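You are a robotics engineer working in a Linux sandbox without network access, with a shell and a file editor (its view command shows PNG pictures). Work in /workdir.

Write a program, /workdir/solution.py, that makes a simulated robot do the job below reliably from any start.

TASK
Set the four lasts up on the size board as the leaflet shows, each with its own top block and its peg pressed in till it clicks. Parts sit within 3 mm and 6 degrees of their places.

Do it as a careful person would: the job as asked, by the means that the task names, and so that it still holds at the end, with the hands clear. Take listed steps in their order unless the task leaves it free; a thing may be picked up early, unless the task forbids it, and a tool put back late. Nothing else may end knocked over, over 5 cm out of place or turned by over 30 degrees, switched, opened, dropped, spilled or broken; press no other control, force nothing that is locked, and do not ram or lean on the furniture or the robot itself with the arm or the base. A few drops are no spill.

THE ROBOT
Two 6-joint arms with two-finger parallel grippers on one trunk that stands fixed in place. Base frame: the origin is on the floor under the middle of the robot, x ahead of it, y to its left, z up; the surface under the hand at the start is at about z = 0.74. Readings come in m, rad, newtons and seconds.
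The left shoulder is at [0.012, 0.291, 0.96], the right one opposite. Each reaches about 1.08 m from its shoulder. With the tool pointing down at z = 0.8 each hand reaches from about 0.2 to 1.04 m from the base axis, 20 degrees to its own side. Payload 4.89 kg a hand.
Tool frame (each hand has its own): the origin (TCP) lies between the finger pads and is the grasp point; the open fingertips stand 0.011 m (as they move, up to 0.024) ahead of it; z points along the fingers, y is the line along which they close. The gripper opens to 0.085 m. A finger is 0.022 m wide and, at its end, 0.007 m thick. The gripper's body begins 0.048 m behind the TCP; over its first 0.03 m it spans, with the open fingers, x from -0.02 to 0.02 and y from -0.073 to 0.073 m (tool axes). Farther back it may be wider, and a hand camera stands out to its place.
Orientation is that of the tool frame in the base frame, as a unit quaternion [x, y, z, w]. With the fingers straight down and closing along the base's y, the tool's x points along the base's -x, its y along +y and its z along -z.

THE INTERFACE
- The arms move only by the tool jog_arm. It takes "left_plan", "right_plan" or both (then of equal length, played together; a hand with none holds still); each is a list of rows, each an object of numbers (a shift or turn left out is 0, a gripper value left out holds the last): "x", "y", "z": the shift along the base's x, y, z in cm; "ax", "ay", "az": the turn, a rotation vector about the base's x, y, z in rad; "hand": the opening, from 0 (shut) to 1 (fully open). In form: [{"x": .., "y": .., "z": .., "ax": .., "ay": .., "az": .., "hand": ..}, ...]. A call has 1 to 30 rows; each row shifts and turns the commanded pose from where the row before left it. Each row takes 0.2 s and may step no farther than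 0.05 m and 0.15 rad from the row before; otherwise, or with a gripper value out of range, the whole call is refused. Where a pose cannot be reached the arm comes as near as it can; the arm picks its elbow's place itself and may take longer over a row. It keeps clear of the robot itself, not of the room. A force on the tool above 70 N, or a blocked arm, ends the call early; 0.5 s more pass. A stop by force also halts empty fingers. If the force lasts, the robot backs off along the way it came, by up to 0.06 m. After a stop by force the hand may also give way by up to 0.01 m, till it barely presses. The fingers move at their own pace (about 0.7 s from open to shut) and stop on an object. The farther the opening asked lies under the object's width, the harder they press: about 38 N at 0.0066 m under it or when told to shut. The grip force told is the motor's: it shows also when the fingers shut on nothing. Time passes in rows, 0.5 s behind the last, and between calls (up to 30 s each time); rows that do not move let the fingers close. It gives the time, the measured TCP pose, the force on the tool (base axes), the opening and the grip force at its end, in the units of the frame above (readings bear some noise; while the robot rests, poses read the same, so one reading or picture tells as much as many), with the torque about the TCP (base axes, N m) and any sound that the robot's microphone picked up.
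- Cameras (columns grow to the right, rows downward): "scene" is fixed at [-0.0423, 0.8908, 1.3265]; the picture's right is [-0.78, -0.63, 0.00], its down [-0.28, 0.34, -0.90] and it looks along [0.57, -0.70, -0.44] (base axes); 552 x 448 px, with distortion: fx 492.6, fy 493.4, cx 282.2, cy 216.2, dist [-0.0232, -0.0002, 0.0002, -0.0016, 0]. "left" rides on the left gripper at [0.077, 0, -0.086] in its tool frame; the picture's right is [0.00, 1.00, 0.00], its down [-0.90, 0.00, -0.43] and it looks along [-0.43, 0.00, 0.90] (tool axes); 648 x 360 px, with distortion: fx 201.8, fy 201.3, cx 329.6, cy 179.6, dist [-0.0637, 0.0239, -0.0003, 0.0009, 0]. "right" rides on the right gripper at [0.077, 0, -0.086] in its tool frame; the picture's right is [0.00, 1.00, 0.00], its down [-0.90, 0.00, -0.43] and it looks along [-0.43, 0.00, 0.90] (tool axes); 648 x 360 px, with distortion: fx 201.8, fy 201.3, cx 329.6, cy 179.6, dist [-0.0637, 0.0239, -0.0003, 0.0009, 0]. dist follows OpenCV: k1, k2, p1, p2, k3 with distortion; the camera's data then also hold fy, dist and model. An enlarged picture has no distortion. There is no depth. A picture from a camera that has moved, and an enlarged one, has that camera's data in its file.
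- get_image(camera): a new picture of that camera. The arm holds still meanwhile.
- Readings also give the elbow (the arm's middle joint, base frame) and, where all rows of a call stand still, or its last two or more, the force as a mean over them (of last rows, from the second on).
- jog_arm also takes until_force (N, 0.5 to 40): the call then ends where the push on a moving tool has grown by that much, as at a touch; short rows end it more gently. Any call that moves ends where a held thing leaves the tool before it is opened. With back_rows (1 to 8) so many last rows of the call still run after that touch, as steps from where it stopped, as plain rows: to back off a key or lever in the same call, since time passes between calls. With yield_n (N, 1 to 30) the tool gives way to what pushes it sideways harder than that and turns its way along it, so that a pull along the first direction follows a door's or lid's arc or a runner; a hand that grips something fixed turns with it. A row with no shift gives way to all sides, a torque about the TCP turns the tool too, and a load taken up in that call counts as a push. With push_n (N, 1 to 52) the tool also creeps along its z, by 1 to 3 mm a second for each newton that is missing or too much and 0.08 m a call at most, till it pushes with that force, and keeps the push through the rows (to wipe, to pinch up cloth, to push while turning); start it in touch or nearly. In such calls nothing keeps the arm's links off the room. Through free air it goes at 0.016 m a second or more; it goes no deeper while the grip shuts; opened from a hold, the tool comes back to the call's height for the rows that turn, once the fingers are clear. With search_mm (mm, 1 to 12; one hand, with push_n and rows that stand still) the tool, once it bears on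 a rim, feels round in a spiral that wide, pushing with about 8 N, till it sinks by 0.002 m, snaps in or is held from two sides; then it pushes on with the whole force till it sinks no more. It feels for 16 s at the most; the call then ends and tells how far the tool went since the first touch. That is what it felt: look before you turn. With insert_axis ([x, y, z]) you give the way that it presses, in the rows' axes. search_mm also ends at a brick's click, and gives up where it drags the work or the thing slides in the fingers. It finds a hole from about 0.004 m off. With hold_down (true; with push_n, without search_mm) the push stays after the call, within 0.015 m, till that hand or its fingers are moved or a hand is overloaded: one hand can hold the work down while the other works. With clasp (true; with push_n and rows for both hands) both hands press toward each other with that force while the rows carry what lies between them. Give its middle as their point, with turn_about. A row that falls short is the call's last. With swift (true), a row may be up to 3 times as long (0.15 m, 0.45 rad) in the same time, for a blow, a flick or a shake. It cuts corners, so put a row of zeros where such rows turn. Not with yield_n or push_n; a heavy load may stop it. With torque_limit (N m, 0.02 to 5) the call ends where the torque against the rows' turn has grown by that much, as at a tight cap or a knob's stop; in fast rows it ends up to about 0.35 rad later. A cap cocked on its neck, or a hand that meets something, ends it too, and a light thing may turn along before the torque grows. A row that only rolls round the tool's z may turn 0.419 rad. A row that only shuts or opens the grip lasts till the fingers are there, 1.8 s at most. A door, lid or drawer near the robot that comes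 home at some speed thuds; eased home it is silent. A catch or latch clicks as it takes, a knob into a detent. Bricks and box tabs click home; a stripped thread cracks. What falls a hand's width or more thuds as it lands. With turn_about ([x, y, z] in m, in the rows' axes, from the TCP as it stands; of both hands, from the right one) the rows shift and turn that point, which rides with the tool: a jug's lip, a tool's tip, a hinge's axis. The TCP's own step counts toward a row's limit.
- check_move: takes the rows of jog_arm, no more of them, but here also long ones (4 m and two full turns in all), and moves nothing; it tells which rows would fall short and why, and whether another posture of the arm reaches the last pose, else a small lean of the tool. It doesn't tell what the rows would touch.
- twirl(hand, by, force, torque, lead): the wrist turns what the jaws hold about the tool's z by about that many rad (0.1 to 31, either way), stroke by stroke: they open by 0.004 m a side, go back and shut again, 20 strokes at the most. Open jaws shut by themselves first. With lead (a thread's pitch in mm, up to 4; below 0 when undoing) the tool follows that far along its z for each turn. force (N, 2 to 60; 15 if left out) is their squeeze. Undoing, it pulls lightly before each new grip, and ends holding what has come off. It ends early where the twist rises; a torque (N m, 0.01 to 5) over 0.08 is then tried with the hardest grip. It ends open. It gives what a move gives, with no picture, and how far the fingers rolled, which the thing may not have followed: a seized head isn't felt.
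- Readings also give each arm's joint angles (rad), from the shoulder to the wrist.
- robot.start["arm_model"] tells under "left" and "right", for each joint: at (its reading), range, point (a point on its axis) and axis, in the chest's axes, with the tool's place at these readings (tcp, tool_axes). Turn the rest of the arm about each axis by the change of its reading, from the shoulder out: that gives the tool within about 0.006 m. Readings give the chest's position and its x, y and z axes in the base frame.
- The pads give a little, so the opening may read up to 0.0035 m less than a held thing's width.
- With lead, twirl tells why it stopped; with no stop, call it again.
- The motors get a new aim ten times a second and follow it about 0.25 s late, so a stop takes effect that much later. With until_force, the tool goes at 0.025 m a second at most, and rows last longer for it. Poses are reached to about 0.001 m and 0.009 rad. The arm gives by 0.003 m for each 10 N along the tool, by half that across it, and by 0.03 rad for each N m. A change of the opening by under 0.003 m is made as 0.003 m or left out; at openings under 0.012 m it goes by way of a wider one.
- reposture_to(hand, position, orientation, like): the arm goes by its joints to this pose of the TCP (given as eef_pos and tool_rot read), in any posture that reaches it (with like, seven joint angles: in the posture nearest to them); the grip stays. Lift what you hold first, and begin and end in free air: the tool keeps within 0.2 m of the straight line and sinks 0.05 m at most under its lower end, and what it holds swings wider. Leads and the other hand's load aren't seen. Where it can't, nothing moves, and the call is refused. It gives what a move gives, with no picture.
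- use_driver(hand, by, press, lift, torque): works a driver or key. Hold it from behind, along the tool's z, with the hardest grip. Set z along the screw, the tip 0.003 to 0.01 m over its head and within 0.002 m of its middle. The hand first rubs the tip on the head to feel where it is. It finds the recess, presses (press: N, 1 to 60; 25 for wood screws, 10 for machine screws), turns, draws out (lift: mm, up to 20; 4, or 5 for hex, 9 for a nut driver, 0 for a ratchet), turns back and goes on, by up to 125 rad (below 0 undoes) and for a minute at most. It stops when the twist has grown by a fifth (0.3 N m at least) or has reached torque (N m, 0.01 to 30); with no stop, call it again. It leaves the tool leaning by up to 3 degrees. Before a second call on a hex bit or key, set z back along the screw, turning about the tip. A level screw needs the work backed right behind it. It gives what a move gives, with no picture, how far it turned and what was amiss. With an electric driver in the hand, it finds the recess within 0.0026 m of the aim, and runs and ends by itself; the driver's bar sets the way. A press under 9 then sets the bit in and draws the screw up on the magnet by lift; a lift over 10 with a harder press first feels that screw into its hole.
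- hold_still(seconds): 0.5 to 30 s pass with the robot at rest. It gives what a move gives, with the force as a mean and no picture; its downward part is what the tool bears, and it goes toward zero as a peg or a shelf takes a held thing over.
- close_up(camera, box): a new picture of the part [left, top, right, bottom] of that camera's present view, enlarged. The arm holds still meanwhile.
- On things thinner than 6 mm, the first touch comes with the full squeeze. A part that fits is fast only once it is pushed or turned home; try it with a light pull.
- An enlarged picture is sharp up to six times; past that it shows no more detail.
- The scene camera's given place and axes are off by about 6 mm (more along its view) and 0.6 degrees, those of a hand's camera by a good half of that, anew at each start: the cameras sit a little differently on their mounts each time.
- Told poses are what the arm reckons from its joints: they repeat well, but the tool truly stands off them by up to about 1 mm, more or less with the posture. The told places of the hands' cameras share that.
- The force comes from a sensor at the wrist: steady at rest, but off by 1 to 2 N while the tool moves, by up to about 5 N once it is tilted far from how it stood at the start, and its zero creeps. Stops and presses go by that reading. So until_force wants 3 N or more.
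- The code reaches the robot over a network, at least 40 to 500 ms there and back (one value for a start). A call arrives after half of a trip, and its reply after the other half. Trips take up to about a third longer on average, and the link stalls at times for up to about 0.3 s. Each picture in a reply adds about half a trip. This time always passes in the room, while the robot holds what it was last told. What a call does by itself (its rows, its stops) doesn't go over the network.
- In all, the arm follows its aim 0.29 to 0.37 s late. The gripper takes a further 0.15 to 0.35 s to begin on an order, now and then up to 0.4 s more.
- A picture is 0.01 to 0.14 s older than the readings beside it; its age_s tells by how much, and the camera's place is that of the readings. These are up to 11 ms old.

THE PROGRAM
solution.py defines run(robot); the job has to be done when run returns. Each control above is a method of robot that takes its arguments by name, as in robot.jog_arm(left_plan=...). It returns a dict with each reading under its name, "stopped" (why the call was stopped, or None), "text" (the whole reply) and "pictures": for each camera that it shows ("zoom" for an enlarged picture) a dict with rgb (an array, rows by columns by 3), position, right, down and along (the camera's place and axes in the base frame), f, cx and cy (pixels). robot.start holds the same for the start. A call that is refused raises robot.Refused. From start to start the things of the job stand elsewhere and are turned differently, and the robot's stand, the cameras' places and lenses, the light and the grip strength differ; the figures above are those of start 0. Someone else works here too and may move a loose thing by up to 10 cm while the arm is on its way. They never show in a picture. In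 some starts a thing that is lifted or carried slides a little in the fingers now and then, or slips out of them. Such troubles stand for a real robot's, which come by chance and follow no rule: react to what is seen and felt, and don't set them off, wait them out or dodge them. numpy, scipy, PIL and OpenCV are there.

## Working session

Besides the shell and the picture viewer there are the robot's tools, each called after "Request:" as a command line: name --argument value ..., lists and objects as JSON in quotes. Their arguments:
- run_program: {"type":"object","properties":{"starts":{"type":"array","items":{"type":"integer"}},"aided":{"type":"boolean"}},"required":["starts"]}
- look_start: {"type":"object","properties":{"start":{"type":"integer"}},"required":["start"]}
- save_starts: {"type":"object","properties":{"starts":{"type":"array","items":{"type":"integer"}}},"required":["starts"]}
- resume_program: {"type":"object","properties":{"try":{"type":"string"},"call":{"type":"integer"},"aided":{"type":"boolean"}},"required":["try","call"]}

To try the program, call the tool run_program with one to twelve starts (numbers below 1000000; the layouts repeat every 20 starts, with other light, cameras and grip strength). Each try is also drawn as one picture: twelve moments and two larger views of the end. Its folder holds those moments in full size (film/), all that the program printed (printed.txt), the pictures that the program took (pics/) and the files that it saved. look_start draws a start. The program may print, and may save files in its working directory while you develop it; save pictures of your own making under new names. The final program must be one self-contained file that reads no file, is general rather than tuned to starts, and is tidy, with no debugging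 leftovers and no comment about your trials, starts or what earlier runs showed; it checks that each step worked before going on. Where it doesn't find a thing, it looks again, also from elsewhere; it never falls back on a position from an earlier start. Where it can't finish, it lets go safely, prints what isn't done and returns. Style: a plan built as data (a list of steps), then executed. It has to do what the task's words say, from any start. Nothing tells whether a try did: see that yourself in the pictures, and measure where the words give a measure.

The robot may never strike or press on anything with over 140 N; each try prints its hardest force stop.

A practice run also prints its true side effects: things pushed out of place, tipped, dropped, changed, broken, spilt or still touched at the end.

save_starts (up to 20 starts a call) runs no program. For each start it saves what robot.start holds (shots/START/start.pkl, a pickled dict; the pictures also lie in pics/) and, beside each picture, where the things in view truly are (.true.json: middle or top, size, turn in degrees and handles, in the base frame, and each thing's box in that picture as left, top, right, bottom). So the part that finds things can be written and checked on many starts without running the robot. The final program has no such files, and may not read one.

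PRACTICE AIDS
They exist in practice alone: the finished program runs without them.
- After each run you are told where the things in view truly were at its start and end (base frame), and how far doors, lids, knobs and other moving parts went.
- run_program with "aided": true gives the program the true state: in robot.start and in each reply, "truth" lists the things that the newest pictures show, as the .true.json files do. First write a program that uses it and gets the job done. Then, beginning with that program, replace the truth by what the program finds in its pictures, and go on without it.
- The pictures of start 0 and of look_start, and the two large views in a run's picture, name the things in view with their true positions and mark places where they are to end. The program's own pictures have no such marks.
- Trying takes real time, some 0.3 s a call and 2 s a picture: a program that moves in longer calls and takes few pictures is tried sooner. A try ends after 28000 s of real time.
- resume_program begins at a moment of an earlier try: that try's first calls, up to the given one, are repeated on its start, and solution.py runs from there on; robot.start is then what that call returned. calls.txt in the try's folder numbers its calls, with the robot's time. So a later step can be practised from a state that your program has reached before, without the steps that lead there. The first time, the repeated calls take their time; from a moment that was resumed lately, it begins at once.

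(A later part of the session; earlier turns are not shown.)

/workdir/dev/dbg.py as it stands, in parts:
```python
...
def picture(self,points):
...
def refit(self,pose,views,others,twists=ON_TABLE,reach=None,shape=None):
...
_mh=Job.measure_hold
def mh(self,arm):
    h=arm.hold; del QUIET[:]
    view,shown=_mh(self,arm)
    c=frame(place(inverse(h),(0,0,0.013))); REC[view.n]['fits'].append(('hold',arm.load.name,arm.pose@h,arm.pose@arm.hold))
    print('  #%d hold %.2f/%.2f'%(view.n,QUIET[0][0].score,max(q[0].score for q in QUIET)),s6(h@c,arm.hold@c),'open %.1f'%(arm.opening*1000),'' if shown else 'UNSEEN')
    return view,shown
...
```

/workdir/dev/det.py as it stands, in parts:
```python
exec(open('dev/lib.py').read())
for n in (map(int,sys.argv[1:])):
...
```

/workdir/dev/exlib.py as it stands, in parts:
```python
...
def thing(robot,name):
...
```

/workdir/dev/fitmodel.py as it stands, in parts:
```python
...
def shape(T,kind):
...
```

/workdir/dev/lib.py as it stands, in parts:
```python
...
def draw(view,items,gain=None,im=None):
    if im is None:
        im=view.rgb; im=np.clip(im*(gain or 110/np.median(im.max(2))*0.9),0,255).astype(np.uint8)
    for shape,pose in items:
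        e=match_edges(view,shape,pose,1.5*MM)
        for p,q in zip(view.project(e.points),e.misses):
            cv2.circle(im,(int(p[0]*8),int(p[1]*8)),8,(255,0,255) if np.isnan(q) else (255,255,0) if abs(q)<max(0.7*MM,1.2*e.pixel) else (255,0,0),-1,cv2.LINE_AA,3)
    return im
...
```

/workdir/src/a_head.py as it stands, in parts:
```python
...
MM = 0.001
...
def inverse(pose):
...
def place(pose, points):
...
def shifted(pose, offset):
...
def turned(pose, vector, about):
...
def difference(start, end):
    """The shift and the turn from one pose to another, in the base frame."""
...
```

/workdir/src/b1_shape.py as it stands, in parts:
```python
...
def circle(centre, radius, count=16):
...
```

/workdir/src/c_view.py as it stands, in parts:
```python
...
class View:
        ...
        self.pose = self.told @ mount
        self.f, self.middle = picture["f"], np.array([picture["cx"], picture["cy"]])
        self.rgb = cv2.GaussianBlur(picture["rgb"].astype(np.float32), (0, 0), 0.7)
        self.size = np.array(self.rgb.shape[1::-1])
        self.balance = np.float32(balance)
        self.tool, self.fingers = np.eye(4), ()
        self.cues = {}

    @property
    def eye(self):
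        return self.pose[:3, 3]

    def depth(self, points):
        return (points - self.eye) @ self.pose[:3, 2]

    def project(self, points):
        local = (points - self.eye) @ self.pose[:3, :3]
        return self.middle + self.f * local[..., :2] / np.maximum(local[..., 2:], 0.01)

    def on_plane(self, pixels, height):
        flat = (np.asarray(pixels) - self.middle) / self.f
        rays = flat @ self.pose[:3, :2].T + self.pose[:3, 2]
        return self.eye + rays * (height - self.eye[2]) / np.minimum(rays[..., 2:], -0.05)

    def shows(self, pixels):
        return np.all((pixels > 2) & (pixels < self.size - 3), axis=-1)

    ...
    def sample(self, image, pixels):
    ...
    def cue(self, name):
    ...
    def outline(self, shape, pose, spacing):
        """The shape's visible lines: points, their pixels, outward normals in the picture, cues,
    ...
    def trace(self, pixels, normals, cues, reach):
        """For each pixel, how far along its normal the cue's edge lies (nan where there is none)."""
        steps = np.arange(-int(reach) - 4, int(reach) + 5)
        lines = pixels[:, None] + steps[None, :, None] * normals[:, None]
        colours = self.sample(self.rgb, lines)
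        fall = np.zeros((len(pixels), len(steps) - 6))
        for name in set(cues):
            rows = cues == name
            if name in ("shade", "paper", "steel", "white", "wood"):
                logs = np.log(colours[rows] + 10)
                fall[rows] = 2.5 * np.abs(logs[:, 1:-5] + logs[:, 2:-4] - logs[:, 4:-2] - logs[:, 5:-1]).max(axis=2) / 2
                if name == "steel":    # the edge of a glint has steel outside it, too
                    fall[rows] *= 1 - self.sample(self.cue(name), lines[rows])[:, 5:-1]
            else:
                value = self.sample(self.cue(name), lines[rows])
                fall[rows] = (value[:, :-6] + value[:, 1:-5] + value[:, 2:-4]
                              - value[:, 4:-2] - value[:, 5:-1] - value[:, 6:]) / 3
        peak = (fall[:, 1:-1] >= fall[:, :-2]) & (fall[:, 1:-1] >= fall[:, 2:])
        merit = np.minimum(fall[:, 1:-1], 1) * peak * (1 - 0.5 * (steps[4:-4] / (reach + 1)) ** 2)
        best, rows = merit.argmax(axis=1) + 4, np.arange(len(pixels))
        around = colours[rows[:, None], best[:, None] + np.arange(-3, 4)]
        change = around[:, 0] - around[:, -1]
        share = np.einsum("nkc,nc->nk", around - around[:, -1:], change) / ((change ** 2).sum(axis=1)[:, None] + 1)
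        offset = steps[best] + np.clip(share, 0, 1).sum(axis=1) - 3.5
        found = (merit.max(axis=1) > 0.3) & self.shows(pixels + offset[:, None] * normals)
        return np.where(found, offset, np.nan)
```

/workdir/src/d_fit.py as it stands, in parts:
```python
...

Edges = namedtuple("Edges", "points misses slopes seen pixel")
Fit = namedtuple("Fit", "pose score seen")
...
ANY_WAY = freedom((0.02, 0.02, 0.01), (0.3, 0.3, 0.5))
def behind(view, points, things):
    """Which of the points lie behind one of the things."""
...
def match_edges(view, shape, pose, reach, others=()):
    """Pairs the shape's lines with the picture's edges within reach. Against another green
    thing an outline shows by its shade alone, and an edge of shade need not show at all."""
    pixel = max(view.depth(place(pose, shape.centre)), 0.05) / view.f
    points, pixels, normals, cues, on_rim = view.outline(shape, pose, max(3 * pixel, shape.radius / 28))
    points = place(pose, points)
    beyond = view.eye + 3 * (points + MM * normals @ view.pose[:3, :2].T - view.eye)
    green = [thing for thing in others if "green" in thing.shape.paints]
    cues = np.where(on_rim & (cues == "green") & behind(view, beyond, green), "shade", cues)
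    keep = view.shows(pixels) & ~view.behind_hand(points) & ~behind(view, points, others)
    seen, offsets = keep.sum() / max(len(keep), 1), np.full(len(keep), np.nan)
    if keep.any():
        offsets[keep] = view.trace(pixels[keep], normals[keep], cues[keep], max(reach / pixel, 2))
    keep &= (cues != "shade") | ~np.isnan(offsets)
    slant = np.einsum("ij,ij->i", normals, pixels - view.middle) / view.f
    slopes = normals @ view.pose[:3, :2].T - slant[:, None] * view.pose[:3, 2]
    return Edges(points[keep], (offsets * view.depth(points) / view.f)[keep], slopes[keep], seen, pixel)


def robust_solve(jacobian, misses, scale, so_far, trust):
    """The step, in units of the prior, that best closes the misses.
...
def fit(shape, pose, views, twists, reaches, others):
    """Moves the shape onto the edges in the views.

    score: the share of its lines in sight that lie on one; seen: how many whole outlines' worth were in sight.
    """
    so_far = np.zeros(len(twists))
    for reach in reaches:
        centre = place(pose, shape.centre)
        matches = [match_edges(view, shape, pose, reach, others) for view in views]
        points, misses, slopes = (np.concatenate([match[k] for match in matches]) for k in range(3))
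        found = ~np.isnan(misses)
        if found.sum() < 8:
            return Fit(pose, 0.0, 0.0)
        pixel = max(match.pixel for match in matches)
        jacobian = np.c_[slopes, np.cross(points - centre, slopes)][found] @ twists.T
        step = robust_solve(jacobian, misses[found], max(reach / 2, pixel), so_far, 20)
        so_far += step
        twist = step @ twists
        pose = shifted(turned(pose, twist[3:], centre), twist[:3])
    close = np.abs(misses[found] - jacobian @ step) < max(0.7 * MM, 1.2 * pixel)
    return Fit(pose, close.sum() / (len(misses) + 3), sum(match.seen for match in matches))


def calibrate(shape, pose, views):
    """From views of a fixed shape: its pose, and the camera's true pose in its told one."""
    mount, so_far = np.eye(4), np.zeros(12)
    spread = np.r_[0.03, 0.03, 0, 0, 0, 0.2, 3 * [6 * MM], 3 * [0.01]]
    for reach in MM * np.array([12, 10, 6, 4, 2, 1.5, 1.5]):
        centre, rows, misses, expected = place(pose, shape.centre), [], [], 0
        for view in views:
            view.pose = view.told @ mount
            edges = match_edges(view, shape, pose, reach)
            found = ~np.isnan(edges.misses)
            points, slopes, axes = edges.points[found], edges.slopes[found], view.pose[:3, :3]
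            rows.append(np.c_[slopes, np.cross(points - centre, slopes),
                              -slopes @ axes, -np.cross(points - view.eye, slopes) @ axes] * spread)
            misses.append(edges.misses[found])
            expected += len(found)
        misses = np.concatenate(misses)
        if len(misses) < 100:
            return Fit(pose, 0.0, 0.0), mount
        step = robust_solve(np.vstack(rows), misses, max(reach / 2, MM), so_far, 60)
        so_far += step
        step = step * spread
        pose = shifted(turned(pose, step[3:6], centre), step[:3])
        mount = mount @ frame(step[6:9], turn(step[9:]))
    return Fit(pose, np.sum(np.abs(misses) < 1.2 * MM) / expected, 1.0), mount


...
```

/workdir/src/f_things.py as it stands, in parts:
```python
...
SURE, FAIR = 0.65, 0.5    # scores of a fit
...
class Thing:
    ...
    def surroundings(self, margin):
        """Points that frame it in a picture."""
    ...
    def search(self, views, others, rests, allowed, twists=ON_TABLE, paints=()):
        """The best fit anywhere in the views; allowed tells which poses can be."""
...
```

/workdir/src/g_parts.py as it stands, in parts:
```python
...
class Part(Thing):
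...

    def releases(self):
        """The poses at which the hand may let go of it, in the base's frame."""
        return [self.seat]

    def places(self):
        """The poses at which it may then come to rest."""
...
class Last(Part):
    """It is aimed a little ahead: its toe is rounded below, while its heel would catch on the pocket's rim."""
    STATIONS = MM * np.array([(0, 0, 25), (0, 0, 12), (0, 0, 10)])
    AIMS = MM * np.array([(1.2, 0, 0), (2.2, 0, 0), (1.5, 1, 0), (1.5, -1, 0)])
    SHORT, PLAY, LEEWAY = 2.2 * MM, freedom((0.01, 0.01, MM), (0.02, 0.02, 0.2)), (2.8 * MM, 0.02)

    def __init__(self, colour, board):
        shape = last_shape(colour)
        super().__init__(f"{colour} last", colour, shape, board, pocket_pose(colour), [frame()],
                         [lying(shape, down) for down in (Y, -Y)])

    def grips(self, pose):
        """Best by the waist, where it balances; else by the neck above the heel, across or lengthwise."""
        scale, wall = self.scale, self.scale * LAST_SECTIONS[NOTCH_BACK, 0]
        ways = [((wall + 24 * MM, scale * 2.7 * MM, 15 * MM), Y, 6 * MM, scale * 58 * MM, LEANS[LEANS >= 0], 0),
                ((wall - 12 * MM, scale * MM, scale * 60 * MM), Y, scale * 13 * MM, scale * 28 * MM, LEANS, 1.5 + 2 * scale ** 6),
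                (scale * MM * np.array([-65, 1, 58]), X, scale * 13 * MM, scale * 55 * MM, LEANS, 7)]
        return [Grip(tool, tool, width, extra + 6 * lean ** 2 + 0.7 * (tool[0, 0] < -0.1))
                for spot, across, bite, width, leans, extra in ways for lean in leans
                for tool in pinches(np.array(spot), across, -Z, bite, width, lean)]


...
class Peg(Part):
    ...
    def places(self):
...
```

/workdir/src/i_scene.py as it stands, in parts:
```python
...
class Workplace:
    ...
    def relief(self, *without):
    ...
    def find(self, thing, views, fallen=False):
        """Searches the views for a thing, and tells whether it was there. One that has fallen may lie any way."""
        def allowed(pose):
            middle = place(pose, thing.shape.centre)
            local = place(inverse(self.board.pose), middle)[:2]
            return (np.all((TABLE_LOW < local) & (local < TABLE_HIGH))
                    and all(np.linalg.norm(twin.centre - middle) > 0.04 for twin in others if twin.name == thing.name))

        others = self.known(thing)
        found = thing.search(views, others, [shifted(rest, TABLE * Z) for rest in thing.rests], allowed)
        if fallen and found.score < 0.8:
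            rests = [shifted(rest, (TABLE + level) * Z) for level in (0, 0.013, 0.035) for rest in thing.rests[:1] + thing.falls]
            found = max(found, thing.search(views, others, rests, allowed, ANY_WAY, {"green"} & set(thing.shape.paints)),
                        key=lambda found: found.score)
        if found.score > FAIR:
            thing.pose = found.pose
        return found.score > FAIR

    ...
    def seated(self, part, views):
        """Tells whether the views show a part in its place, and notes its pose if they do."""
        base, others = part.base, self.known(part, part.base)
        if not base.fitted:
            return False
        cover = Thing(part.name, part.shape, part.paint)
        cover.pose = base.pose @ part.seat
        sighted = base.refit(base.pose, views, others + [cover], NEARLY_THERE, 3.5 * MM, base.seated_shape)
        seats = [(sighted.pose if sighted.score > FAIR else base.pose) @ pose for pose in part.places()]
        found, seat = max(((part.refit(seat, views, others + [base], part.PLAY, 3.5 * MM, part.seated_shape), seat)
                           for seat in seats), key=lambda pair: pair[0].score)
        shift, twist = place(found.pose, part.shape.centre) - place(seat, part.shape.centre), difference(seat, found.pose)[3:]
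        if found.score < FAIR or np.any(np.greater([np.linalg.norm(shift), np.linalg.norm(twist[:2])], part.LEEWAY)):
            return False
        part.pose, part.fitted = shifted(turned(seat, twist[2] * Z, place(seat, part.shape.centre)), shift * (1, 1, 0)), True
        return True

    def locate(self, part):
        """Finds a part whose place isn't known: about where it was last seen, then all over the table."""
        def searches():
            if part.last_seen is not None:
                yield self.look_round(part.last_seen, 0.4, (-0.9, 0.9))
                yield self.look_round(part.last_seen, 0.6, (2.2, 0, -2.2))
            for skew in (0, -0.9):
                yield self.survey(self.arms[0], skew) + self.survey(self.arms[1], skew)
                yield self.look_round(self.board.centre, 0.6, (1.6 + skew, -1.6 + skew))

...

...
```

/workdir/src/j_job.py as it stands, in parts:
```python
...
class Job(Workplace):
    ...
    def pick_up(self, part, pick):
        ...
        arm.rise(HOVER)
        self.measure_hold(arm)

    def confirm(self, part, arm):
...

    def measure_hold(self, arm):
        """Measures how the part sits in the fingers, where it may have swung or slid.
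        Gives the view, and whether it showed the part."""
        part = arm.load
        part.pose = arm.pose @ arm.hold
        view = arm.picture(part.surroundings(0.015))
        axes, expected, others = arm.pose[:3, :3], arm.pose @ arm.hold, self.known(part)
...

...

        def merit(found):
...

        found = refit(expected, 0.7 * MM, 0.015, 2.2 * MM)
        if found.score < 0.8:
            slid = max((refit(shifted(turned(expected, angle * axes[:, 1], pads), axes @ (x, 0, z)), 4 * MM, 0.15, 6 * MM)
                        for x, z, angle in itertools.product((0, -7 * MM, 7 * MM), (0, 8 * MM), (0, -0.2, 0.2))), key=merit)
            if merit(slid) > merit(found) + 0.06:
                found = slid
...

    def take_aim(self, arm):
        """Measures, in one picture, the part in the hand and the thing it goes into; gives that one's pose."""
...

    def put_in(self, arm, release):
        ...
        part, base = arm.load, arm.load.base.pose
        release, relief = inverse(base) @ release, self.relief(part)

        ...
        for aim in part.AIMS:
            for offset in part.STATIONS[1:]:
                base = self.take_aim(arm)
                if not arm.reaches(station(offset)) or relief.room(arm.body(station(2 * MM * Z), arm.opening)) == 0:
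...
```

Request:
run_program --starts '[44]' --aided true

```text
start 44: the program crashed; ended at 677 s after 312 calls; force stops 0; side effects: ls peg1 is still touched; picture: runs/016_start44/film.png
truly, at the start (base frame, m): red-toed last middle [0.506, -0.231, 0.77], turned -12.0 degrees; red-striped top block middle [0.707, 0.633, 0.758], turned 80.0 degrees; yellow-toed last middle [0.485, 0.326, 0.773], turned 177.0 degrees; yellow-striped top block middle [0.727, -0.373, 0.759], turned -46.0 degrees; blue-toed last middle [0.606, -0.126, 0.775], turned -179.0 degrees; blue-striped top block middle [0.708, 0.346, 0.761], turned -127.0 degrees; white-toed last middle [0.69, 0.449, 0.778], turned 2.0 degrees; white-striped top block middle [0.546, -0.449, 0.762], turned 21.0 degrees; locking peg middle [0.54, 0.466, 0.746], turned 70.0 degrees; locking peg middle [0.763, -0.189, 0.746], turned 75.0 degrees; locking peg middle [0.589, -0.343, 0.778], turned -90.0 degrees; locking peg middle [0.645, 0.523, 0.78], turned -90.0 degrees; last leaflet middle [0.876, 0.101, 0.873], turned -90.0 degrees
truly, at the end (base frame, m): red-toed last middle [0.575, 0.222, 0.78], turned -1.0 degrees; red-striped top block middle [0.569, 0.223, 0.792], turned -1.0 degrees; yellow-toed last middle [0.581, 0.136, 0.783], turned 0.0 degrees; yellow-striped top block middle [0.576, 0.138, 0.796], turned 0.0 degrees; blue-toed last middle [0.589, 0.049, 0.785], turned 0.0 degrees; blue-striped top block middle [0.583, 0.05, 0.8], turned 0.0 degrees; white-toed last middle [0.595, -0.041, 0.788], turned 0.0 degrees; white-striped top block middle [0.588, -0.04, 0.803], turned -1.0 degrees; locking peg middle [0.54, 0.466, 0.746], turned 70.0 degrees;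 locking peg middle [0.562, 0.137, 0.864], turned -144.0 degrees; locking peg middle [0.567, 0.051, 0.802], turned 163.0 degrees; locking peg middle [0.572, -0.039, 0.807], turned 124.0 degrees; last leaflet middle [0.876, 0.101, 0.873], turned -90.0 degrees
Traceback (most recent call last):
  File "solution.py", line 1652, in run
    try: _run(Proxy(robot))
         ~~~~^^^^^^^^^^^^^^
  File "solution.py", line 1553, in run
    job.free_hands()
    ~~~~~~~~~~~~~~^^
  File "solution.py", line 1511, in free_hands
    move = stopover_move(self.arms, [pick], part, arm.pose[:3, 3], self.board, self.relief(part))
  File "solution.py", line 1118, in stopover_move
    best, seats = Move(np.inf, None, None), [(part.base.pose @ pose, 0) for pose in part.releases()]
                                              ~~~~~~~~~~~~~~~^~~~~~
ValueError: matmul: Input operand 0 does not have enough dimensions (has 0, gufunc core with signature (n?,k),(k,m?)->(n?,m?) requires 1)
```

```bash
cd /workdir && cat runs/016_start44/dbg.txt | cut -c1-130
```

```text
== white last left cost 2.1 tilt 14 cam h w 58 [0.68 0.45 0.76] t 85.8 call 40
  #19 confirm last 0.94 1.00 0 -0.2 0 0 0 0
  #20 hold 0.82/0.82 0 -0.2 0.6 0.1 0.1 0.2 open 57.6 
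  #21 hold 0.82/0.82 0.2 0 0.2 0.2 0.1 -0.1 open 57.6 
  #21 take_aim board 0.98 0.48 -0.7 0.9 0 0 0 -0.2
  #22 hold 0.84/0.84 0.1 -0.1 0 0 0 0.1 open 57.6 
  #22 take_aim board 0.96 0.45 -0.8 1.2 0 0 0 -0.1
  feel put_in True left 2.7 [ 0.2 -0.5 -2.5]
  #23 seated white last True base 0.97 own 0.91 1.7 0.2 -0.7 -0.1 -0.1 -0.3
== blue last right cost 2.8 tilt 0 cam t w 26 [ 0.62 -0.13  0.76] t 124.6 call 59
  #24 confirm last 0.94 1.00 0 -0.3 0 0 0 -0.3
  #25 hold 0.89/0.89 0.4 -0.5 -0.2 0.2 0.1 1.5 open 26.4 
  #26 hold 0.86/0.86 0 0.2 -0.2 -0.1 -0.1 0 open 26.4 
  #26 take_aim board 0.94 0.61 0.1 0.3 0 0 0 -0.1
  #27 hold 0.88/0.88 0.1 0 -0.1 0 -0.1 0 open 26.4 
  #27 take_aim board 0.91 0.56 0.4 0 0 0 0 -0.1
  feel put_in True left 3.1 [ 0.2  0.  -1.9]
  #28 seated blue last True base 0.93 own 0.91 1.3 0.4 0 -0.3 0.1 0
== yellow last left cost 1.0 tilt 0 cam t w 50 [0.49 0.33 0.76] t 164.4 call 79
  #29 confirm last 0.15 1.00 5.6 20.7 0 0 0 -3.3
Setback: the yellow last is not where it was
  #30 seated yellow last NO base 0.99 own 0.17 -1.9 0.4 0.4 -0.5 -1.3 -3.3
  find yellow last True [30, 31] ([0.542, 0.347, 0.759], 'up', array([0., 0., 1.]))
== yellow last left cost 0.0 tilt 0 cam t w 50 [0.54 0.35 0.76] t 188.9 call 89
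  #32 confirm last 0.93 1.00 0 0.3 0 0 0 0
  #33 hold 0.84/0.84 0.2 -0.3 0 0 0.1 0.2 open 52.0 
  #34 hold 0.88/0.88 0 0 0.1 -0.2 0.3 0 open 52.0 
  #34 take_aim board 0.94 0.23 -0.9 1.4 0 0 0 -0.2
  #35 hold 0.85/0.85 0 0 0 0.1 0 0.1 open 52.0 
  #35 take_aim board 0.94 0.23 -0.9 1.2 0 0 0 -0.3
  feel put_in True left 2.9 [-0.4  0.3 -2.4]
  #36 seated yellow last True base 0.86 own 0.83 1 -0.4 0 0 -0.2 -0.4
== red last right cost 0.6 tilt 0 cam t w 46 [ 0.5  -0.23  0.76] t 223.4 call 108
  #37 confirm last 0.88 1.00 0.5 0.1 0 0 0 -0.4
  #38 hold 0.86/0.86 -0.4 -0.4 0.4 0.1 -0.3 -0.4 open 48.8 
  #39 hold 0.88/0.88 0 0.1 0.3 -0.3 0.3 -0.2 open 48.8 
  #39 take_aim board 0.91 0.15 -0.7 -0.3 0 0 0 0.4
  #40 hold 0.83/0.83 0 0 -0.1 -0.2 0.1 -0.1 open 48.8 
  #40 take_aim board 0.79 0.19 0.7 0.8 0 0 0 -0.2
  feel put_in True left 3.3 [-0.4 -0.3  1.1]
  #41 seated red last True base 0.85 own 0.89 2.3 -0.1 -0.1 0 -0.2 -0.6
== white top block right cost 0.0 tilt 0 cam t w 38 [ 0.54 -0.45  0.76] t 267.4 call 129
  #42 confirm block 0.91 1.00 0.1 0.2 0 0 0 -0.3
  #43 hold 0.98/0.98 0.2 0.1 -0.8 0 0.2 -0.4 open 39.6 
  #44 hold 0.92/0.92 0.1 0.1 -0.1 -0.1 0 -0.2 open 39.6 
  #44 take_aim last 0.92 0.12 0.9 -0.6 0 0 0 0.2
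  #45 hold 0.95/0.95 0 0 -0.1 0.1 0 0.1 open 39.6 
  #45 take_aim last 0.95 0.18 1.1 -0.5 0 0 0 -0.2
  feel put_in True left 3.1 [0.3 0.3 0.8]
  #46 seated white top block True base 0.71 own 0.96 -0.5 0.5 0 0 0 -0.3
== blue top block left cost 0.0 tilt 0 cam t w 35 [0.71 0.35 0.76] t 316.8 call 150
  #47 confirm block 0.98 1.00 0.1 0 0 0 0 -0.1
  #48 hold 0.97/0.97 0.5 0.1 0 -0.2 0.1 0.3 open 36.0 
  #49 hold 0.96/0.96 0 0.1 0 0.1 0.1 0.1 open 36.0 
  #49 take_aim last 0.93 0.12 -1.1 0.8 0 0 0 0
  #50 hold 0.97/0.97 -0.1 0 0.1 0 -0.1 0 open 36.0 
  #50 take_aim last 0.91 0.20 -1.2 0.8 0 0 0 -0.2
  feel put_in True left 2.9 [-0.2 -0.7  0.5]
  #51 seated blue top block True base 0.86 own 0.96 -0.4 0 0 0 0 -0.2
== yellow top block right cost 0.6 tilt 0 cam t w 33 [ 0.72 -0.37  0.76] t 362.1 call 171
  #52 confirm block 0.98 1.00 0.2 0.3 0 0 0 -0.1
  #53 hold 0.90/0.90 0.3 0 -0.2 -0.2 0 -0.1 open 34.0 
  #54 hold 0.98/0.98 0.1 0.1 -0.1 -0.1 0 -0.1 open 34.0 
  #54 take_aim last 0.84 0.12 0.6 -0.5 0 0 0 0
  #55 hold 0.98/0.98 0.1 0 -0.1 -0.1 0 -0.1 open 34.0 
  #55 take_aim last 0.92 0.20 0.6 -0.4 0 0 0 0
  feel put_in True left 4.2 [ 0.1 -0.1 -0.3]
  #56 seated yellow top block True base 0.75 own 0.96 0.4 0.5 0 0 0 -0.1
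== red top block left cost 1.1 tilt 0 cam h w 30 [0.71 0.63 0.75] t 401.5 call 189
  #57 confirm block 0.98 1.00 -0.6 0.1 0 0 0 0.3
  #58 hold 0.98/0.98 0.7 0.3 -0.4 0.7 0.2 -0.3 open 31.2 
  #59 hold 0.71/0.72 0.2 0 -0.3 0.1 0.1 0 open 31.2 
  #59 take_aim last 0.83 0.13 -0.7 0.6 0 0 0 0.3
  #60 hold 0.62/0.75 0.6 0 1.5 -0.2 6.4 -0.4 open 31.2 
  #60 take_aim last 0.49 0.35 -1 0.5 0 0 0 0
  feel put_in True left 10.5 [-0.4 -0.4  0.1]
  #61 hold 0.66/0.91 -0.4 0 -1.3 0.2 -6.9 0.4 open 31.2 
  #61 take_aim last 0.84 0.15 -1.3 0.2 0 0 0 0.3
  #62 hold 0.66/0.74 0.1 0 -0.1 0 -0.1 -0.1 open 31.2 
  #62 take_aim last 0.89 0.22 -1.4 0.2 0 0 0 -0.1
  feel put_in True left 3.2 [0.2 0.2 0.6]
  #63 seated red top block True base 0.94 own 0.95 -0.5 0 0 0 0 -0.1
== white peg left cost 0.0 tilt 0 cam h w 16 [0.65 0.52 0.8 ] t 450.2 call 213
  #64 confirm peg 0.94 0.59 -0.2 0.4 0 0 0 6.5
  #65 hold 0.79/0.81 0 0.2 0 -0.4 0.4 -0.1 open 15.6 
  #66 hold 0.76/0.76 -0.1 -0.2 0.1 -0.1 0.1 -0.2 open 15.6 
  #66 take_aim block 0.92 1.00 -0.9 0.8 0 0 0 0
  #67 hold 0.82/0.82 -0.1 0 0.1 0 0.1 -0.1 open 15.6 
  #67 take_aim block 0.90 0.78 -1 0.7 0 0 0 0
  feel put_in True left 4.9 [-0.2  0.4  0.8]
  #68 seated white peg True base 0.31 own 0.95 -0.4 0.8 -2.7 -0.1 -0.1 0
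  feel press True left 37.3 [-0.5 -0.1  0.3]
  push 15 [889.1]
  push 22 [888.0]
  push 30 [865.2]
  SOUND heard: snap 'snap'
== blue peg right cost 0.0 tilt 0 cam h w 16 [ 0.59 -0.34  0.79] t 503.0 call 240
  #69 confirm peg 0.73 0.57 0.4 -0.2 0 0 0 3.4
  #70 hold 0.70/0.74 -0.3 0 -0.4 -0.7 0.9 0 open 15.9 
  #71 hold 0.85/0.85 -0.2 0.2 0.2 0.3 -0.6 0 open 15.9 
  #71 take_aim block 0.92 1.00 1.1 -1 0 0 0 0
  #72 hold 0.88/0.88 0 0 0.2 0.1 -0.1 0 open 15.9 
  #72 take_aim block 0.90 0.78 0.7 -0.8 0 0 0 0
  feel put_in True left 6.0 [ 0.1 -0.3  0.9]
  #73 seated blue peg NO base 0.31 own 0.75 2 -1.6 15.2 1 0.2 0
  #74 seated blue peg True base 0.84 own 0.85 0.4 -0.8 -3.5 0.3 0 0
  feel press True left 35.6 [0. 0. 0.]
  push 15 [882.2]
  push 22 [881.0]
  push 30 [859.4]
  SOUND heard: snap 'snap'
== yellow peg right cost 0.3 tilt 29 cam h w 16 [ 0.77 -0.2   0.75] t 578.5 call 275
  #76 confirm peg 0.93 1.00 0.4 -0.4 0 0 0 -0.4
  #77 hold 0.73/0.77 0.5 -0.1 0.2 0 0.4 0 open 15.6 
  #78 hold 0.47/0.51 0 0 0 0 0 0 open 15.6 UNSEEN
Setback: the yellow peg is not to be seen in the fingers
  feel put_down True left 14.0 [0.9 0.5 0.2]
  #79 seated yellow peg NO base 0.00 own 0.23 -0.1 0.7 -1.4 0.1 0 0
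  find yellow peg True [79, 80] ([0.364, 0.039, 0.747], 'up', array([-0.87, -0.46,  0.2 ]))
== yellow peg left cost 0.7 tilt 39 cam h w 16 [0.36 0.04 0.75] t 647.0 call 300
  #81 confirm peg 0.62 1.00 -0.4 0.6 0 0 0 1.8
  #82 hold 0.52/0.71 -1.7 0 0.3 0.1 7 -0.4 open 15.6 
  #83 hold 0.72/0.73 0.1 0 0 0 0.2 0.1 open 15.6 
  #83 take_aim block 0.00 0.00 0 0 0 0 0 0
Setback: the yellow top block is not to be seen in its place
```

```bash
cd /workdir && python3 dev/show.py 016 59 60 77 78 81 83
```

```text
(no output)
```

View /workdir/pics/a.png

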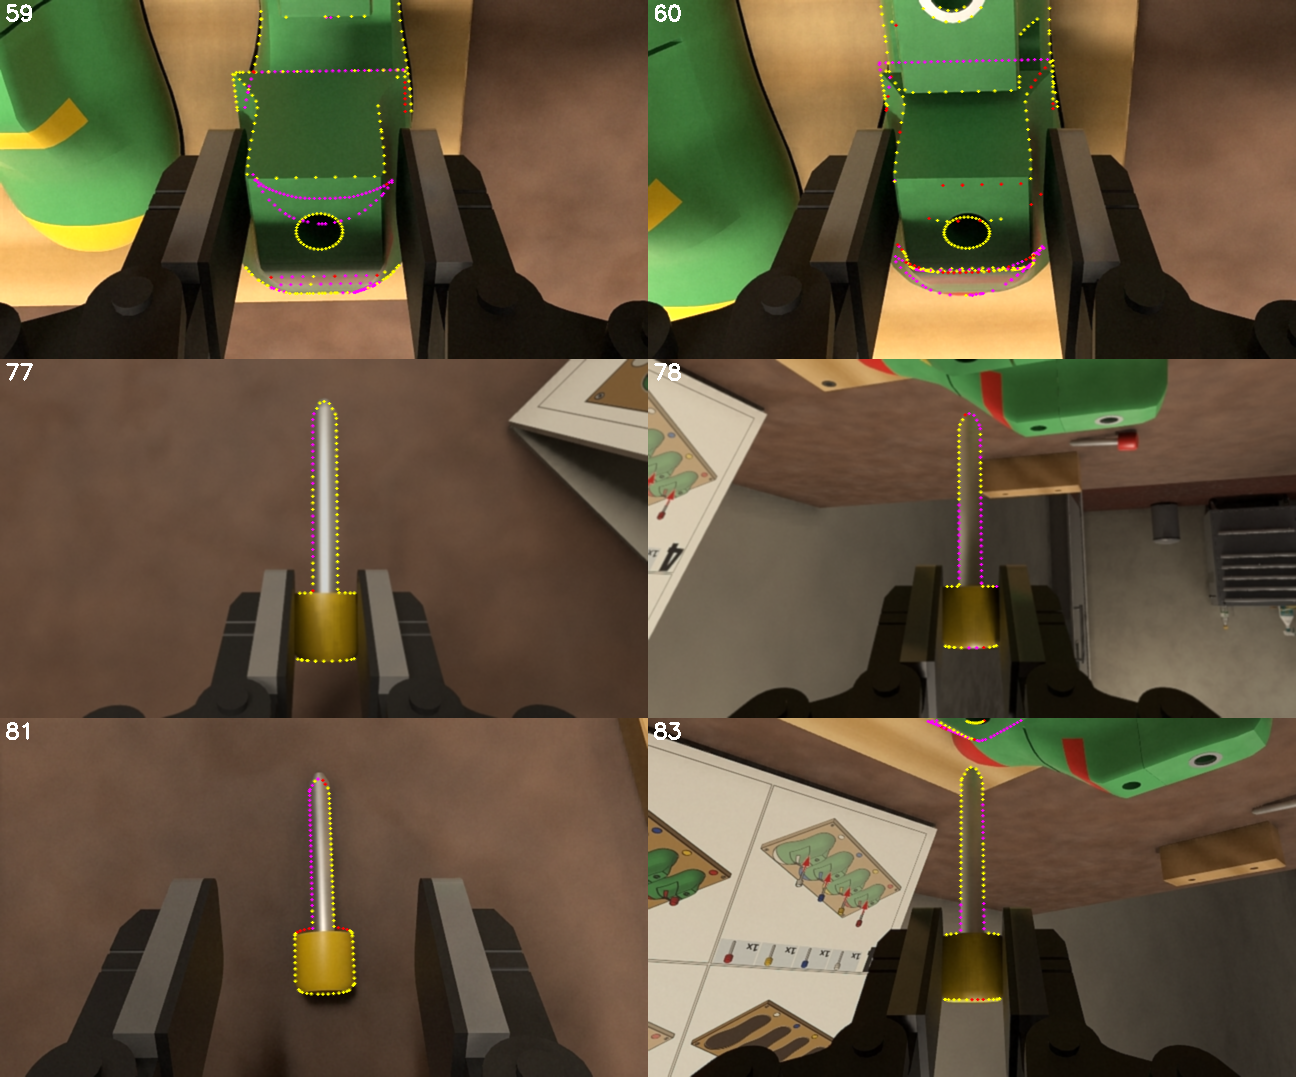

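```bash
cd /workdir && cat > dev/ed.py <<'E'
def sub(path,old,new):
    path='/workdir/src/'+path if '/' not in path else path
    s=open(path).read(); assert s.count(old)==1,(path,old[:60],s.count(old)); open(path,'w').write(s.replace(old,new))
E
python3 - <<'E'
import sys; sys.path.insert(0,'dev')
from ed import sub
sub('c_view.py','fall[rows] *= 1 - self.sample(self.cue(name), lines[rows])[:, 5:-1]','fall[rows] *= 1.5 - self.sample(self.cue(name), lines[rows])[:, 5:-1]')
sub('c_view.py','''                if name == "steel":    # the edge of a glint has steel outside it, too
                    fall[rows] *= 1.5 - self.sample(self.cue(name), lines[rows])[:, 5:-1]''','''                if name == "steel":    # its own edge is faint, and the edge of a glint has steel outside it, too
                    fall[rows] = np.minimum(1.5 * fall[rows], 1 - 0.6 * self.sample(self.cue(name), lines[rows])[:, 5:-1] + 0.01 * fall[rows])''')
sub('d_fit.py','Edges = namedtuple("Edges", "points misses slopes seen pixel")','Edges = namedtuple("Edges", "points misses slopes expected seen pixel")')
sub('d_fit.py','''    """Pairs the shape's lines with the picture's edges within reach. Against another green
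    thing an outline shows by its shade alone, and an edge of shade need not show at all."""''','''    """Pairs the shape's lines with the picture's edges within reach. One green thing shows against
    another by its shade alone; an edge of shade need not show at all, and one of steel may not."""''')
sub('d_fit.py','''    green = [thing for thing in others if "green" in thing.shape.paints]
    cues = np.where(on_rim & (cues == "green") & behind(view, beyond, green), "shade", cues)''','''    green = [thing for thing in others if "green" in thing.shape.paints and "green" in shape.paints]
    cues = np.where(on_rim & behind(view, beyond, green), "shade", cues)''')
sub('d_fit.py','''    keep &= (cues != "shade") | ~np.isnan(offsets)
''','''    expected = np.select([~keep, ~np.isnan(offsets), cues == "shade", cues == "steel"], [0, 1, 0, 0.4], 1).sum()
    keep &= ~np.isnan(offsets)
''')
sub('d_fit.py','slopes[keep], seen, pixel)','slopes[keep], expected, seen, pixel)')
sub('d_fit.py','''        found = ~np.isnan(misses)
        if found.sum() < 8:''','''        if len(misses) < 8:''')
sub('d_fit.py','slopes)][found] @ twists.T','slopes)] @ twists.T')
sub('d_fit.py','robust_solve(jacobian, misses[found], max','robust_solve(jacobian, misses, max')
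sub('d_fit.py','np.abs(misses[found] - jacobian @ step)','np.abs(misses - jacobian @ step)')
sub('d_fit.py','close.sum() / (len(misses) + 3), sum','close.sum() / (sum(match.expected for match in matches) + 3), sum')
sub('d_fit.py','''            found = ~np.isnan(edges.misses)
            points, slopes, axes = edges.points[found], edges.slopes[found], view.pose[:3, :3]''','''            points, slopes, axes = edges.points, edges.slopes, view.pose[:3, :3]''')
sub('d_fit.py','''            misses.append(edges.misses[found])
            expected += len(found)''','''            misses.append(edges.misses)
            expected += edges.expected''')
sub('g_parts.py','''    def releases(self):
        """The poses at which the hand may let go''','''    @property
    def home(self):
        """Its place, by that of the board."""
        return (self.base.home if isinstance(self.base, Part) else self.base.pose) @ self.seat

    def goals(self):
        """Its poses of release with their costs, as the planning takes them."""
        return [(self.home @ inverse(self.seat) @ pose, 0) for pose in self.releases()]

    def releases(self):
        """The poses at which the hand may let go''')
sub('g_parts.py','[(1.2, 0, 0), (2.2, 0, 0), (1.5, 1, 0), (1.5, -1, 0)]','[(0.8, 0, 0), (1.8, 0, 0), (1.3, 1, 0), (1.3, -1, 0)]')
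sub('h_plan.py','[(part.base.pose @ pose, 0) for pose in part.releases()]','part.goals()')
sub('j_job.py','[(part.base.pose @ pose, 0) for pose in part.releases()]','part.goals()')
sub('j_job.py','release, relief = inverse(base) @ release, self.relief(part)','release, relief = part.seat @ inverse(part.home) @ release, self.relief(part)')
sub('j_job.py','''    def measure_hold(self, arm):
        """Measures how the part sits in the fingers, where it may have swung or slid.
        Gives the view, and whether it showed the part."""
        part = arm.load
        part.pose = arm.pose @ arm.hold
        view = arm.picture(part.surroundings(0.015))''','''    def measure_hold(self, arm, doubt=0.8, target=np.zeros((0, 3))):
        """Measures how the part sits in the fingers; below the score doubt, it may have swung or slid.
        Gives the view, which also takes in the target's points, and whether it showed the part."""
        part = arm.load
        part.pose = arm.pose @ arm.hold
        view = arm.picture(np.vstack([part.surroundings(0.015), target]))''')
sub('j_job.py','if found.score < 0.8:','if found.score < doubt:')
sub('j_job.py','merit(found) + 0.06','merit(found) + 0.1')
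sub('j_job.py','''    def take_aim(self, arm):''','''    def take_aim(self, arm, doubt):''')
sub('j_job.py','self.measure_hold(arm)\n        if not shown','self.measure_hold(arm, doubt, place(base.pose @ part.seat, circle(0 * Z, 0.025)))\n        if not shown')
sub('j_job.py','''            for offset in part.STATIONS[1:]:
                base = self.take_aim(arm)''','''            for offset, doubt in zip(part.STATIONS[1:], (0.8, FAIR)):
                base = self.take_aim(arm, doubt)''')
s=open('src/i_scene.py').read()
a=s.index("        seats = [(sighted.pose"); b=s.index("    def locate(")
s=s[:a]+'''        best = FAIR
        for pose in part.places():
            seat = (sighted.pose if sighted.score > FAIR else base.pose) @ pose
            found = part.refit(seat, views, others + [base], part.PLAY, 3.5 * MM, part.seated_shape)
            centre = place(seat, part.shape.centre)
            shift, twist = place(found.pose, part.shape.centre) - centre, difference(seat, found.pose)[3:]
            if found.score > best and np.all(np.less([np.linalg.norm(shift), np.linalg.norm(twist[:2])], part.LEEWAY)):
                best, part.pose, part.fitted = found.score, shifted(turned(seat, twist[2] * Z, centre), shift * (1, 1, 0)), True
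        return best > FAIR

'''+s[b:]
open('src/i_scene.py','w').write(s)
sub('i_scene.py','''            found = max(found, thing.search(views, others, rests, allowed, ANY_WAY, {"green"} & set(thing.shape.paints)),
                        key=lambda found: found.score)''','''            askew = thing.search(views, others, rests, allowed, ANY_WAY, {"green"} & set(thing.shape.paints))
            if askew.score > found.score + 0.06:
                found = askew''')
sub('/workdir/dev/dbg.py','def mh(self,arm):','def mh(self,arm,*a):')
sub('/workdir/dev/dbg.py','_mh(self,arm)\n','_mh(self,arm,*a)\n')
s=open('dev/lib.py').read()
s=s.replace("""        e=match_edges(view,shape,pose,1.5*MM)
""","""        e=match_edges(view,shape,pose,1.5*MM)
        for p in view.outline(shape,pose,max(3*e.pixel,shape.radius/28))[1]: cv2.circle(im,(int(p[0]*8),int(p[1]*8)),6,(255,0,255),-1,cv2.LINE_AA,3)
""")
open('dev/lib.py','w').write(s)
E
cat dev/det.py; python3 dev/build.py dev/dbg.py
```

```text
exec(open('dev/lib.py').read())
for n in (map(int,sys.argv[1:])):
    S,V,P=survey_set(n); TR=truth(n); o=[]; known=[]; t1=time.time(); board=P['board']
    b=Thing('board',board_shape(),'wood'); b.pose=board; known=[b]
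    for th in all_things():
        t=Thing(th.name,th.shape,th.paint,th.rests)
        def allowed(p):
            c=place(p,t.shape.centre); l=place(inverse(board),c)[:2]
            return np.all(l>TABLE_LOW-0.1)&np.all(l<TABLE_HIGH) and not any(k.name==t.name and np.linalg.norm(k.centre-c)<0.05 for k in known)
        f=t.search([v for v in V if (v.tag=='leaflet')==(t.name=='leaflet')],known,t.rests,allowed)
        if f.pose is None: o.append(t.name+' NONE'); continue
        t.pose=f.pose; known.append(t)
        e=true_err(t,f.pose,TR[t.name]) if t.name in TR else (0,0)
        o.append('%s %d'%(t.name[0]+t.name.split()[-1][0].upper(),f.score*100)+(' ERR%.0f,%.0f'%e if e[0]>3.5 or abs(e[1])>2 else '')+(' seen%.1f'%f.seen if f.seen<0.5 else ''))
    print(n,'%.1fs'%(time.time()-t1),' '.join(o),flush=True)
    if len(sys.argv)==2: mont([draw(v,[(t.shape,t.pose) for t in known if v.depth(t.pose[:3,3])>0]) for v in V],'pics/a.png',3)
```

```bash
cd /workdir && timeout 500 python3 dev/det.py 20 23 26 29 32 35 38 2>&1 | cut -c1-200
```

```text
20 5.4s lL 91 ERR5,-0 wL 93 bL 91 yL 91 rL 92 hH 84 hH 68 wB 92 bB 95 yB 91 rB 95 wP 78 bP 87 yP 92 rP 93
23 5.4s lL 89 ERR6,-0 wL 91 bL 84 yL 90 rL 91 hH 82 hH 64 wB 91 bB 96 yB 95 rB 91 wP 87 bP 90 yP 76 rP 95
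26 4.6s lL 92 ERR4,0 wL 93 bL 92 yL 90 rL 92 hH 63 hH 61 wB 95 bB 92 yB 98 rB 92 wP 88 bP 85 yP 96 rP 89
29 5.9s lL 92 wL 93 bL 92 yL 88 rL 87 hH 69 hH 64 wB 98 bB 92 yB 95 rB 92 wP 83 bP 87 yP 74 rP 77
32 4.4s lL 92 ERR4,-1 wL 87 bL 90 yL 85 rL 87 hH 63 hH 60 wB 96 bB 86 yB 90 rB 93 wP 78 bP 86 yP 97 rP 85
35 4.6s lL 80 wL 93 bL 92 yL 91 rL 91 hH 87 hH 64 wB 95 bB 95 yB 93 rB 93 wP 88 bP 85 yP 91 rP 95
38 4.5s lL 96 wL 92 bL 91 yL 89 rL 91 hH 77 hH 61 wB 95 bB 98 yB 92 rB 91 wP 82 bP 86 yP 93 rP 94
```

Request:
run_program --starts '[44,46,50,55]' --aided true

```text
start 44: the program ran to its end; ended at 687 s after 334 calls; force stops 0; side effects: none; picture: runs/017_start44/film.png
truly, at the start (base frame, m): red-toed last middle [0.506, -0.231, 0.77], turned -12.0 degrees; red-striped top block middle [0.707, 0.633, 0.758], turned 80.0 degrees; yellow-toed last middle [0.485, 0.326, 0.773], turned 177.0 degrees; yellow-striped top block middle [0.727, -0.373, 0.759], turned -46.0 degrees; blue-toed last middle [0.606, -0.126, 0.775], turned -179.0 degrees; blue-striped top block middle [0.708, 0.346, 0.761], turned -127.0 degrees; white-toed last middle [0.69, 0.449, 0.778], turned 2.0 degrees; white-striped top block middle [0.546, -0.449, 0.762], turned 21.0 degrees; locking peg middle [0.54, 0.466, 0.746], turned 70.0 degrees; locking peg middle [0.763, -0.189, 0.746], turned 75.0 degrees; locking peg middle [0.589, -0.343, 0.778], turned -90.0 degrees; locking peg middle [0.645, 0.523, 0.78], turned -90.0 degrees; last leaflet middle [0.876, 0.101, 0.873], turned -90.0 degrees
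truly, at the end (base frame, m): red-toed last middle [0.575, 0.222, 0.78], turned -1.0 degrees; red-striped top block middle [0.57, 0.223, 0.792], turned 0.0 degrees; yellow-toed last middle [0.582, 0.136, 0.783], turned 0.0 degrees; yellow-striped top block middle [0.576, 0.138, 0.796], turned -1.0 degrees; blue-toed last middle [0.587, 0.048, 0.785], turned 0.0 degrees; blue-striped top block middle [0.581, 0.049, 0.8], turned 0.0 degrees; white-toed last middle [0.594, -0.042, 0.788], turned 0.0 degrees; white-striped top block middle [0.587, -0.04, 0.803], turned 0.0 degrees; locking peg middle [0.557, 0.224, 0.795], turned -162.0 degrees; locking peg middle [0.561, 0.138, 0.799], turned -119.0 degrees; locking peg middle [0.565, 0.05, 0.802], turned -149.0 degrees; locking peg middle [0.57, -0.04, 0.806], turned -167.0 degrees

start 46: the program ran to its end; ended at 866 s after 373 calls; force stops 0; side effects: none; picture: runs/017_start46/film.png
truly, at the start (base frame, m): red-toed last middle [0.515, -0.441, 0.77], turned 84.0 degrees; red-striped top block middle [0.824, 0.227, 0.758], turned -102.0 degrees; yellow-toed last middle [0.591, 0.227, 0.773], turned 5.0 degrees; yellow-striped top block middle [0.749, -0.401, 0.759], turned -111.0 degrees; blue-toed last middle [0.582, -0.263, 0.775], turned -172.0 degrees; blue-striped top block middle [0.876, 0.328, 0.761], turned -40.0 degrees; white-toed last middle [0.584, 0.389, 0.778], turned 130.0 degrees; white-striped top block middle [0.73, -0.301, 0.762], turned 100.0 degrees; locking peg middle [0.766, 0.118, 0.746], turned 7.0 degrees; locking peg middle [0.619, -0.373, 0.746], turned -102.0 degrees; locking peg middle [0.639, -0.443, 0.778], turned -90.0 degrees; locking peg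 middle [0.695, 0.423, 0.78], turned -90.0 degrees; last leaflet middle [0.904, -0.06, 0.873], turned -87.0 degrees
truly, at the end (base frame, m): red-toed last middle [0.627, 0.122, 0.78], turned -1.0 degrees; red-striped top block middle [0.621, 0.123, 0.792], turned -1.0 degrees; yellow-toed last middle [0.631, 0.036, 0.783], turned 0.0 degrees; yellow-striped top block middle [0.626, 0.037, 0.796], turned 0.0 degrees; blue-toed last middle [0.638, -0.052, 0.785], turned 0.0 degrees; blue-striped top block middle [0.632, -0.051, 0.8], turned 0.0 degrees; white-toed last middle [0.644, -0.142, 0.788], turned 0.0 degrees; white-striped top block middle [0.638, -0.14, 0.803], turned 0.0 degrees; locking peg middle [0.608, 0.124, 0.795], turned -151.0 degrees; locking peg middle [0.611, 0.038, 0.799], turned -98.0 degrees; locking peg middle [0.616, -0.05, 0.802], turned 159.0 degrees; locking peg middle [0.62, -0.14, 0.806], turned 134.0 degrees

start 50: the program ran to its end; ended at 279 s after 137 calls; force stops 0; side effects: none; picture: runs/017_start50/film.png
truly, at the start (base frame, m): red-toed last middle [0.714, -0.201, 0.77], turned 33.0 degrees; red-striped top block middle [0.702, 0.359, 0.758], turned -82.0 degrees; yellow-toed last middle [0.949, 0.45, 0.773], turned -39.0 degrees; yellow-striped top block middle [0.999, -0.156, 0.759], turned 87.0 degrees; blue-toed last middle [0.871, -0.251, 0.775], turned -87.0 degrees; blue-striped top block middle [0.786, 0.43, 0.761], turned 128.0 degrees; white-toed last middle [0.501, 0.348, 0.778], turned 146.0 degrees; white-striped top block middle [0.662, -0.379, 0.762], turned -159.0 degrees; locking peg middle [0.619, 0.621, 0.746], turned -169.0 degrees; locking peg middle [0.664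, -0.1, 0.746], turned -132.0 degrees; locking peg middle [0.739, -0.343, 0.778], turned -90.0 degrees; locking peg middle [0.795, 0.523, 0.78], turned -90.0 degrees
truly, at the end (base frame, m): red-toed last middle [0.714, -0.201, 0.77], turned 33.0 degrees; red-striped top block middle [0.702, 0.359, 0.758], turned -82.0 degrees; yellow-toed last middle [0.733, 0.137, 0.783], turned 1.0 degrees; yellow-striped top block middle [0.999, -0.156, 0.759], turned 87.0 degrees; blue-toed last middle [0.739, 0.049, 0.785], turned 0.0 degrees; blue-striped top block middle [0.786, 0.43, 0.761], turned 128.0 degrees; white-toed last middle [0.746, -0.042, 0.788], turned 0.0 degrees; white-striped top block middle [0.662, -0.379, 0.762], turned -159.0 degrees; locking peg middle [0.619, 0.621, 0.746], turned -169.0 degrees; locking peg middle [0.664, -0.1, 0.746], turned -132.0 degrees; locking peg middle [0.739, -0.343, 0.778], turned -90.0 degrees; locking peg middle [0.795, 0.523, 0.78], turned -90.0 degrees
Not done: set the red last in its place
Not done: set the white top block in its place
Not done: set the blue top block in its place
Not done: set the yellow top block in its place
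Not done: set the red top block in its place
Not done: set the white peg in its place
Not done: press the white peg in till it clicks
Not done: set the blue peg in its place
Not done: press the blue peg in till it clicks
Not done: set the yellow peg in its place
Not done: press the yellow peg in till it clicks
Not done: set the red peg in its place
Not done: press the red peg in till it clicks
Not done: look the board over

start 55: the program ran to its end; ended at 629 s after 320 calls; force stops 0; side effects: none; picture: runs/017_start55/film.png
truly, at the start (base frame, m): red-toed last middle [0.558, -0.325, 0.77], turned -10.0 degrees; red-striped top block middle [0.666, 0.269, 0.758], turned 137.0 degrees; yellow-toed last middle [0.749, 0.566, 0.773], turned 15.0 degrees; yellow-striped top block middle [0.749, -0.331, 0.759], turned 12.0 degrees; blue-toed last middle [0.736, -0.201, 0.775], turned 7.0 degrees; blue-striped top block middle [0.768, 0.292, 0.761], turned -177.0 degrees; white-toed last middle [0.512, 0.308, 0.778], turned -153.0 degrees; white-striped top block middle [0.807, -0.486, 0.762], turned -154.0 degrees; locking peg middle [0.849, 0.301, 0.746], turned -25.0 degrees; locking peg middle [0.602, -0.48, 0.746], turned -143.0 degrees; locking peg middle [0.689, -0.393, 0.778], turned -90.0 degrees; locking peg middle [0.745, 0.473, 0.78], turned -90.0 degrees; last leaflet middle [0.977, 0.07, 0.873], turned -91.0 degrees
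truly, at the end (base frame, m): red-toed last middle [0.675, 0.172, 0.78], turned 0.0 degrees; red-striped top block middle [0.67, 0.174, 0.792], turned 0.0 degrees; yellow-toed last middle [0.681, 0.086, 0.783], turned 0.0 degrees; yellow-striped top block middle [0.676, 0.087, 0.796], turned 1.0 degrees; blue-toed last middle [0.688, -0.001, 0.785], turned -1.0 degrees; blue-striped top block middle [0.682, 0.0, 0.8], turned 0.0 degrees; white-toed last middle [0.694, -0.092, 0.788], turned 0.0 degrees; white-striped top block middle [0.688, -0.091, 0.803], turned 0.0 degrees; locking peg middle [0.656, 0.174, 0.795], turned -161.0 degrees; locking peg middle [0.661, 0.088, 0.799], turned -99.0 degrees; locking peg middle [0.666, 0.001, 0.802], turned -113.0 degrees; locking peg middle [0.671, -0.09, 0.806], turned -170.0 degrees
```

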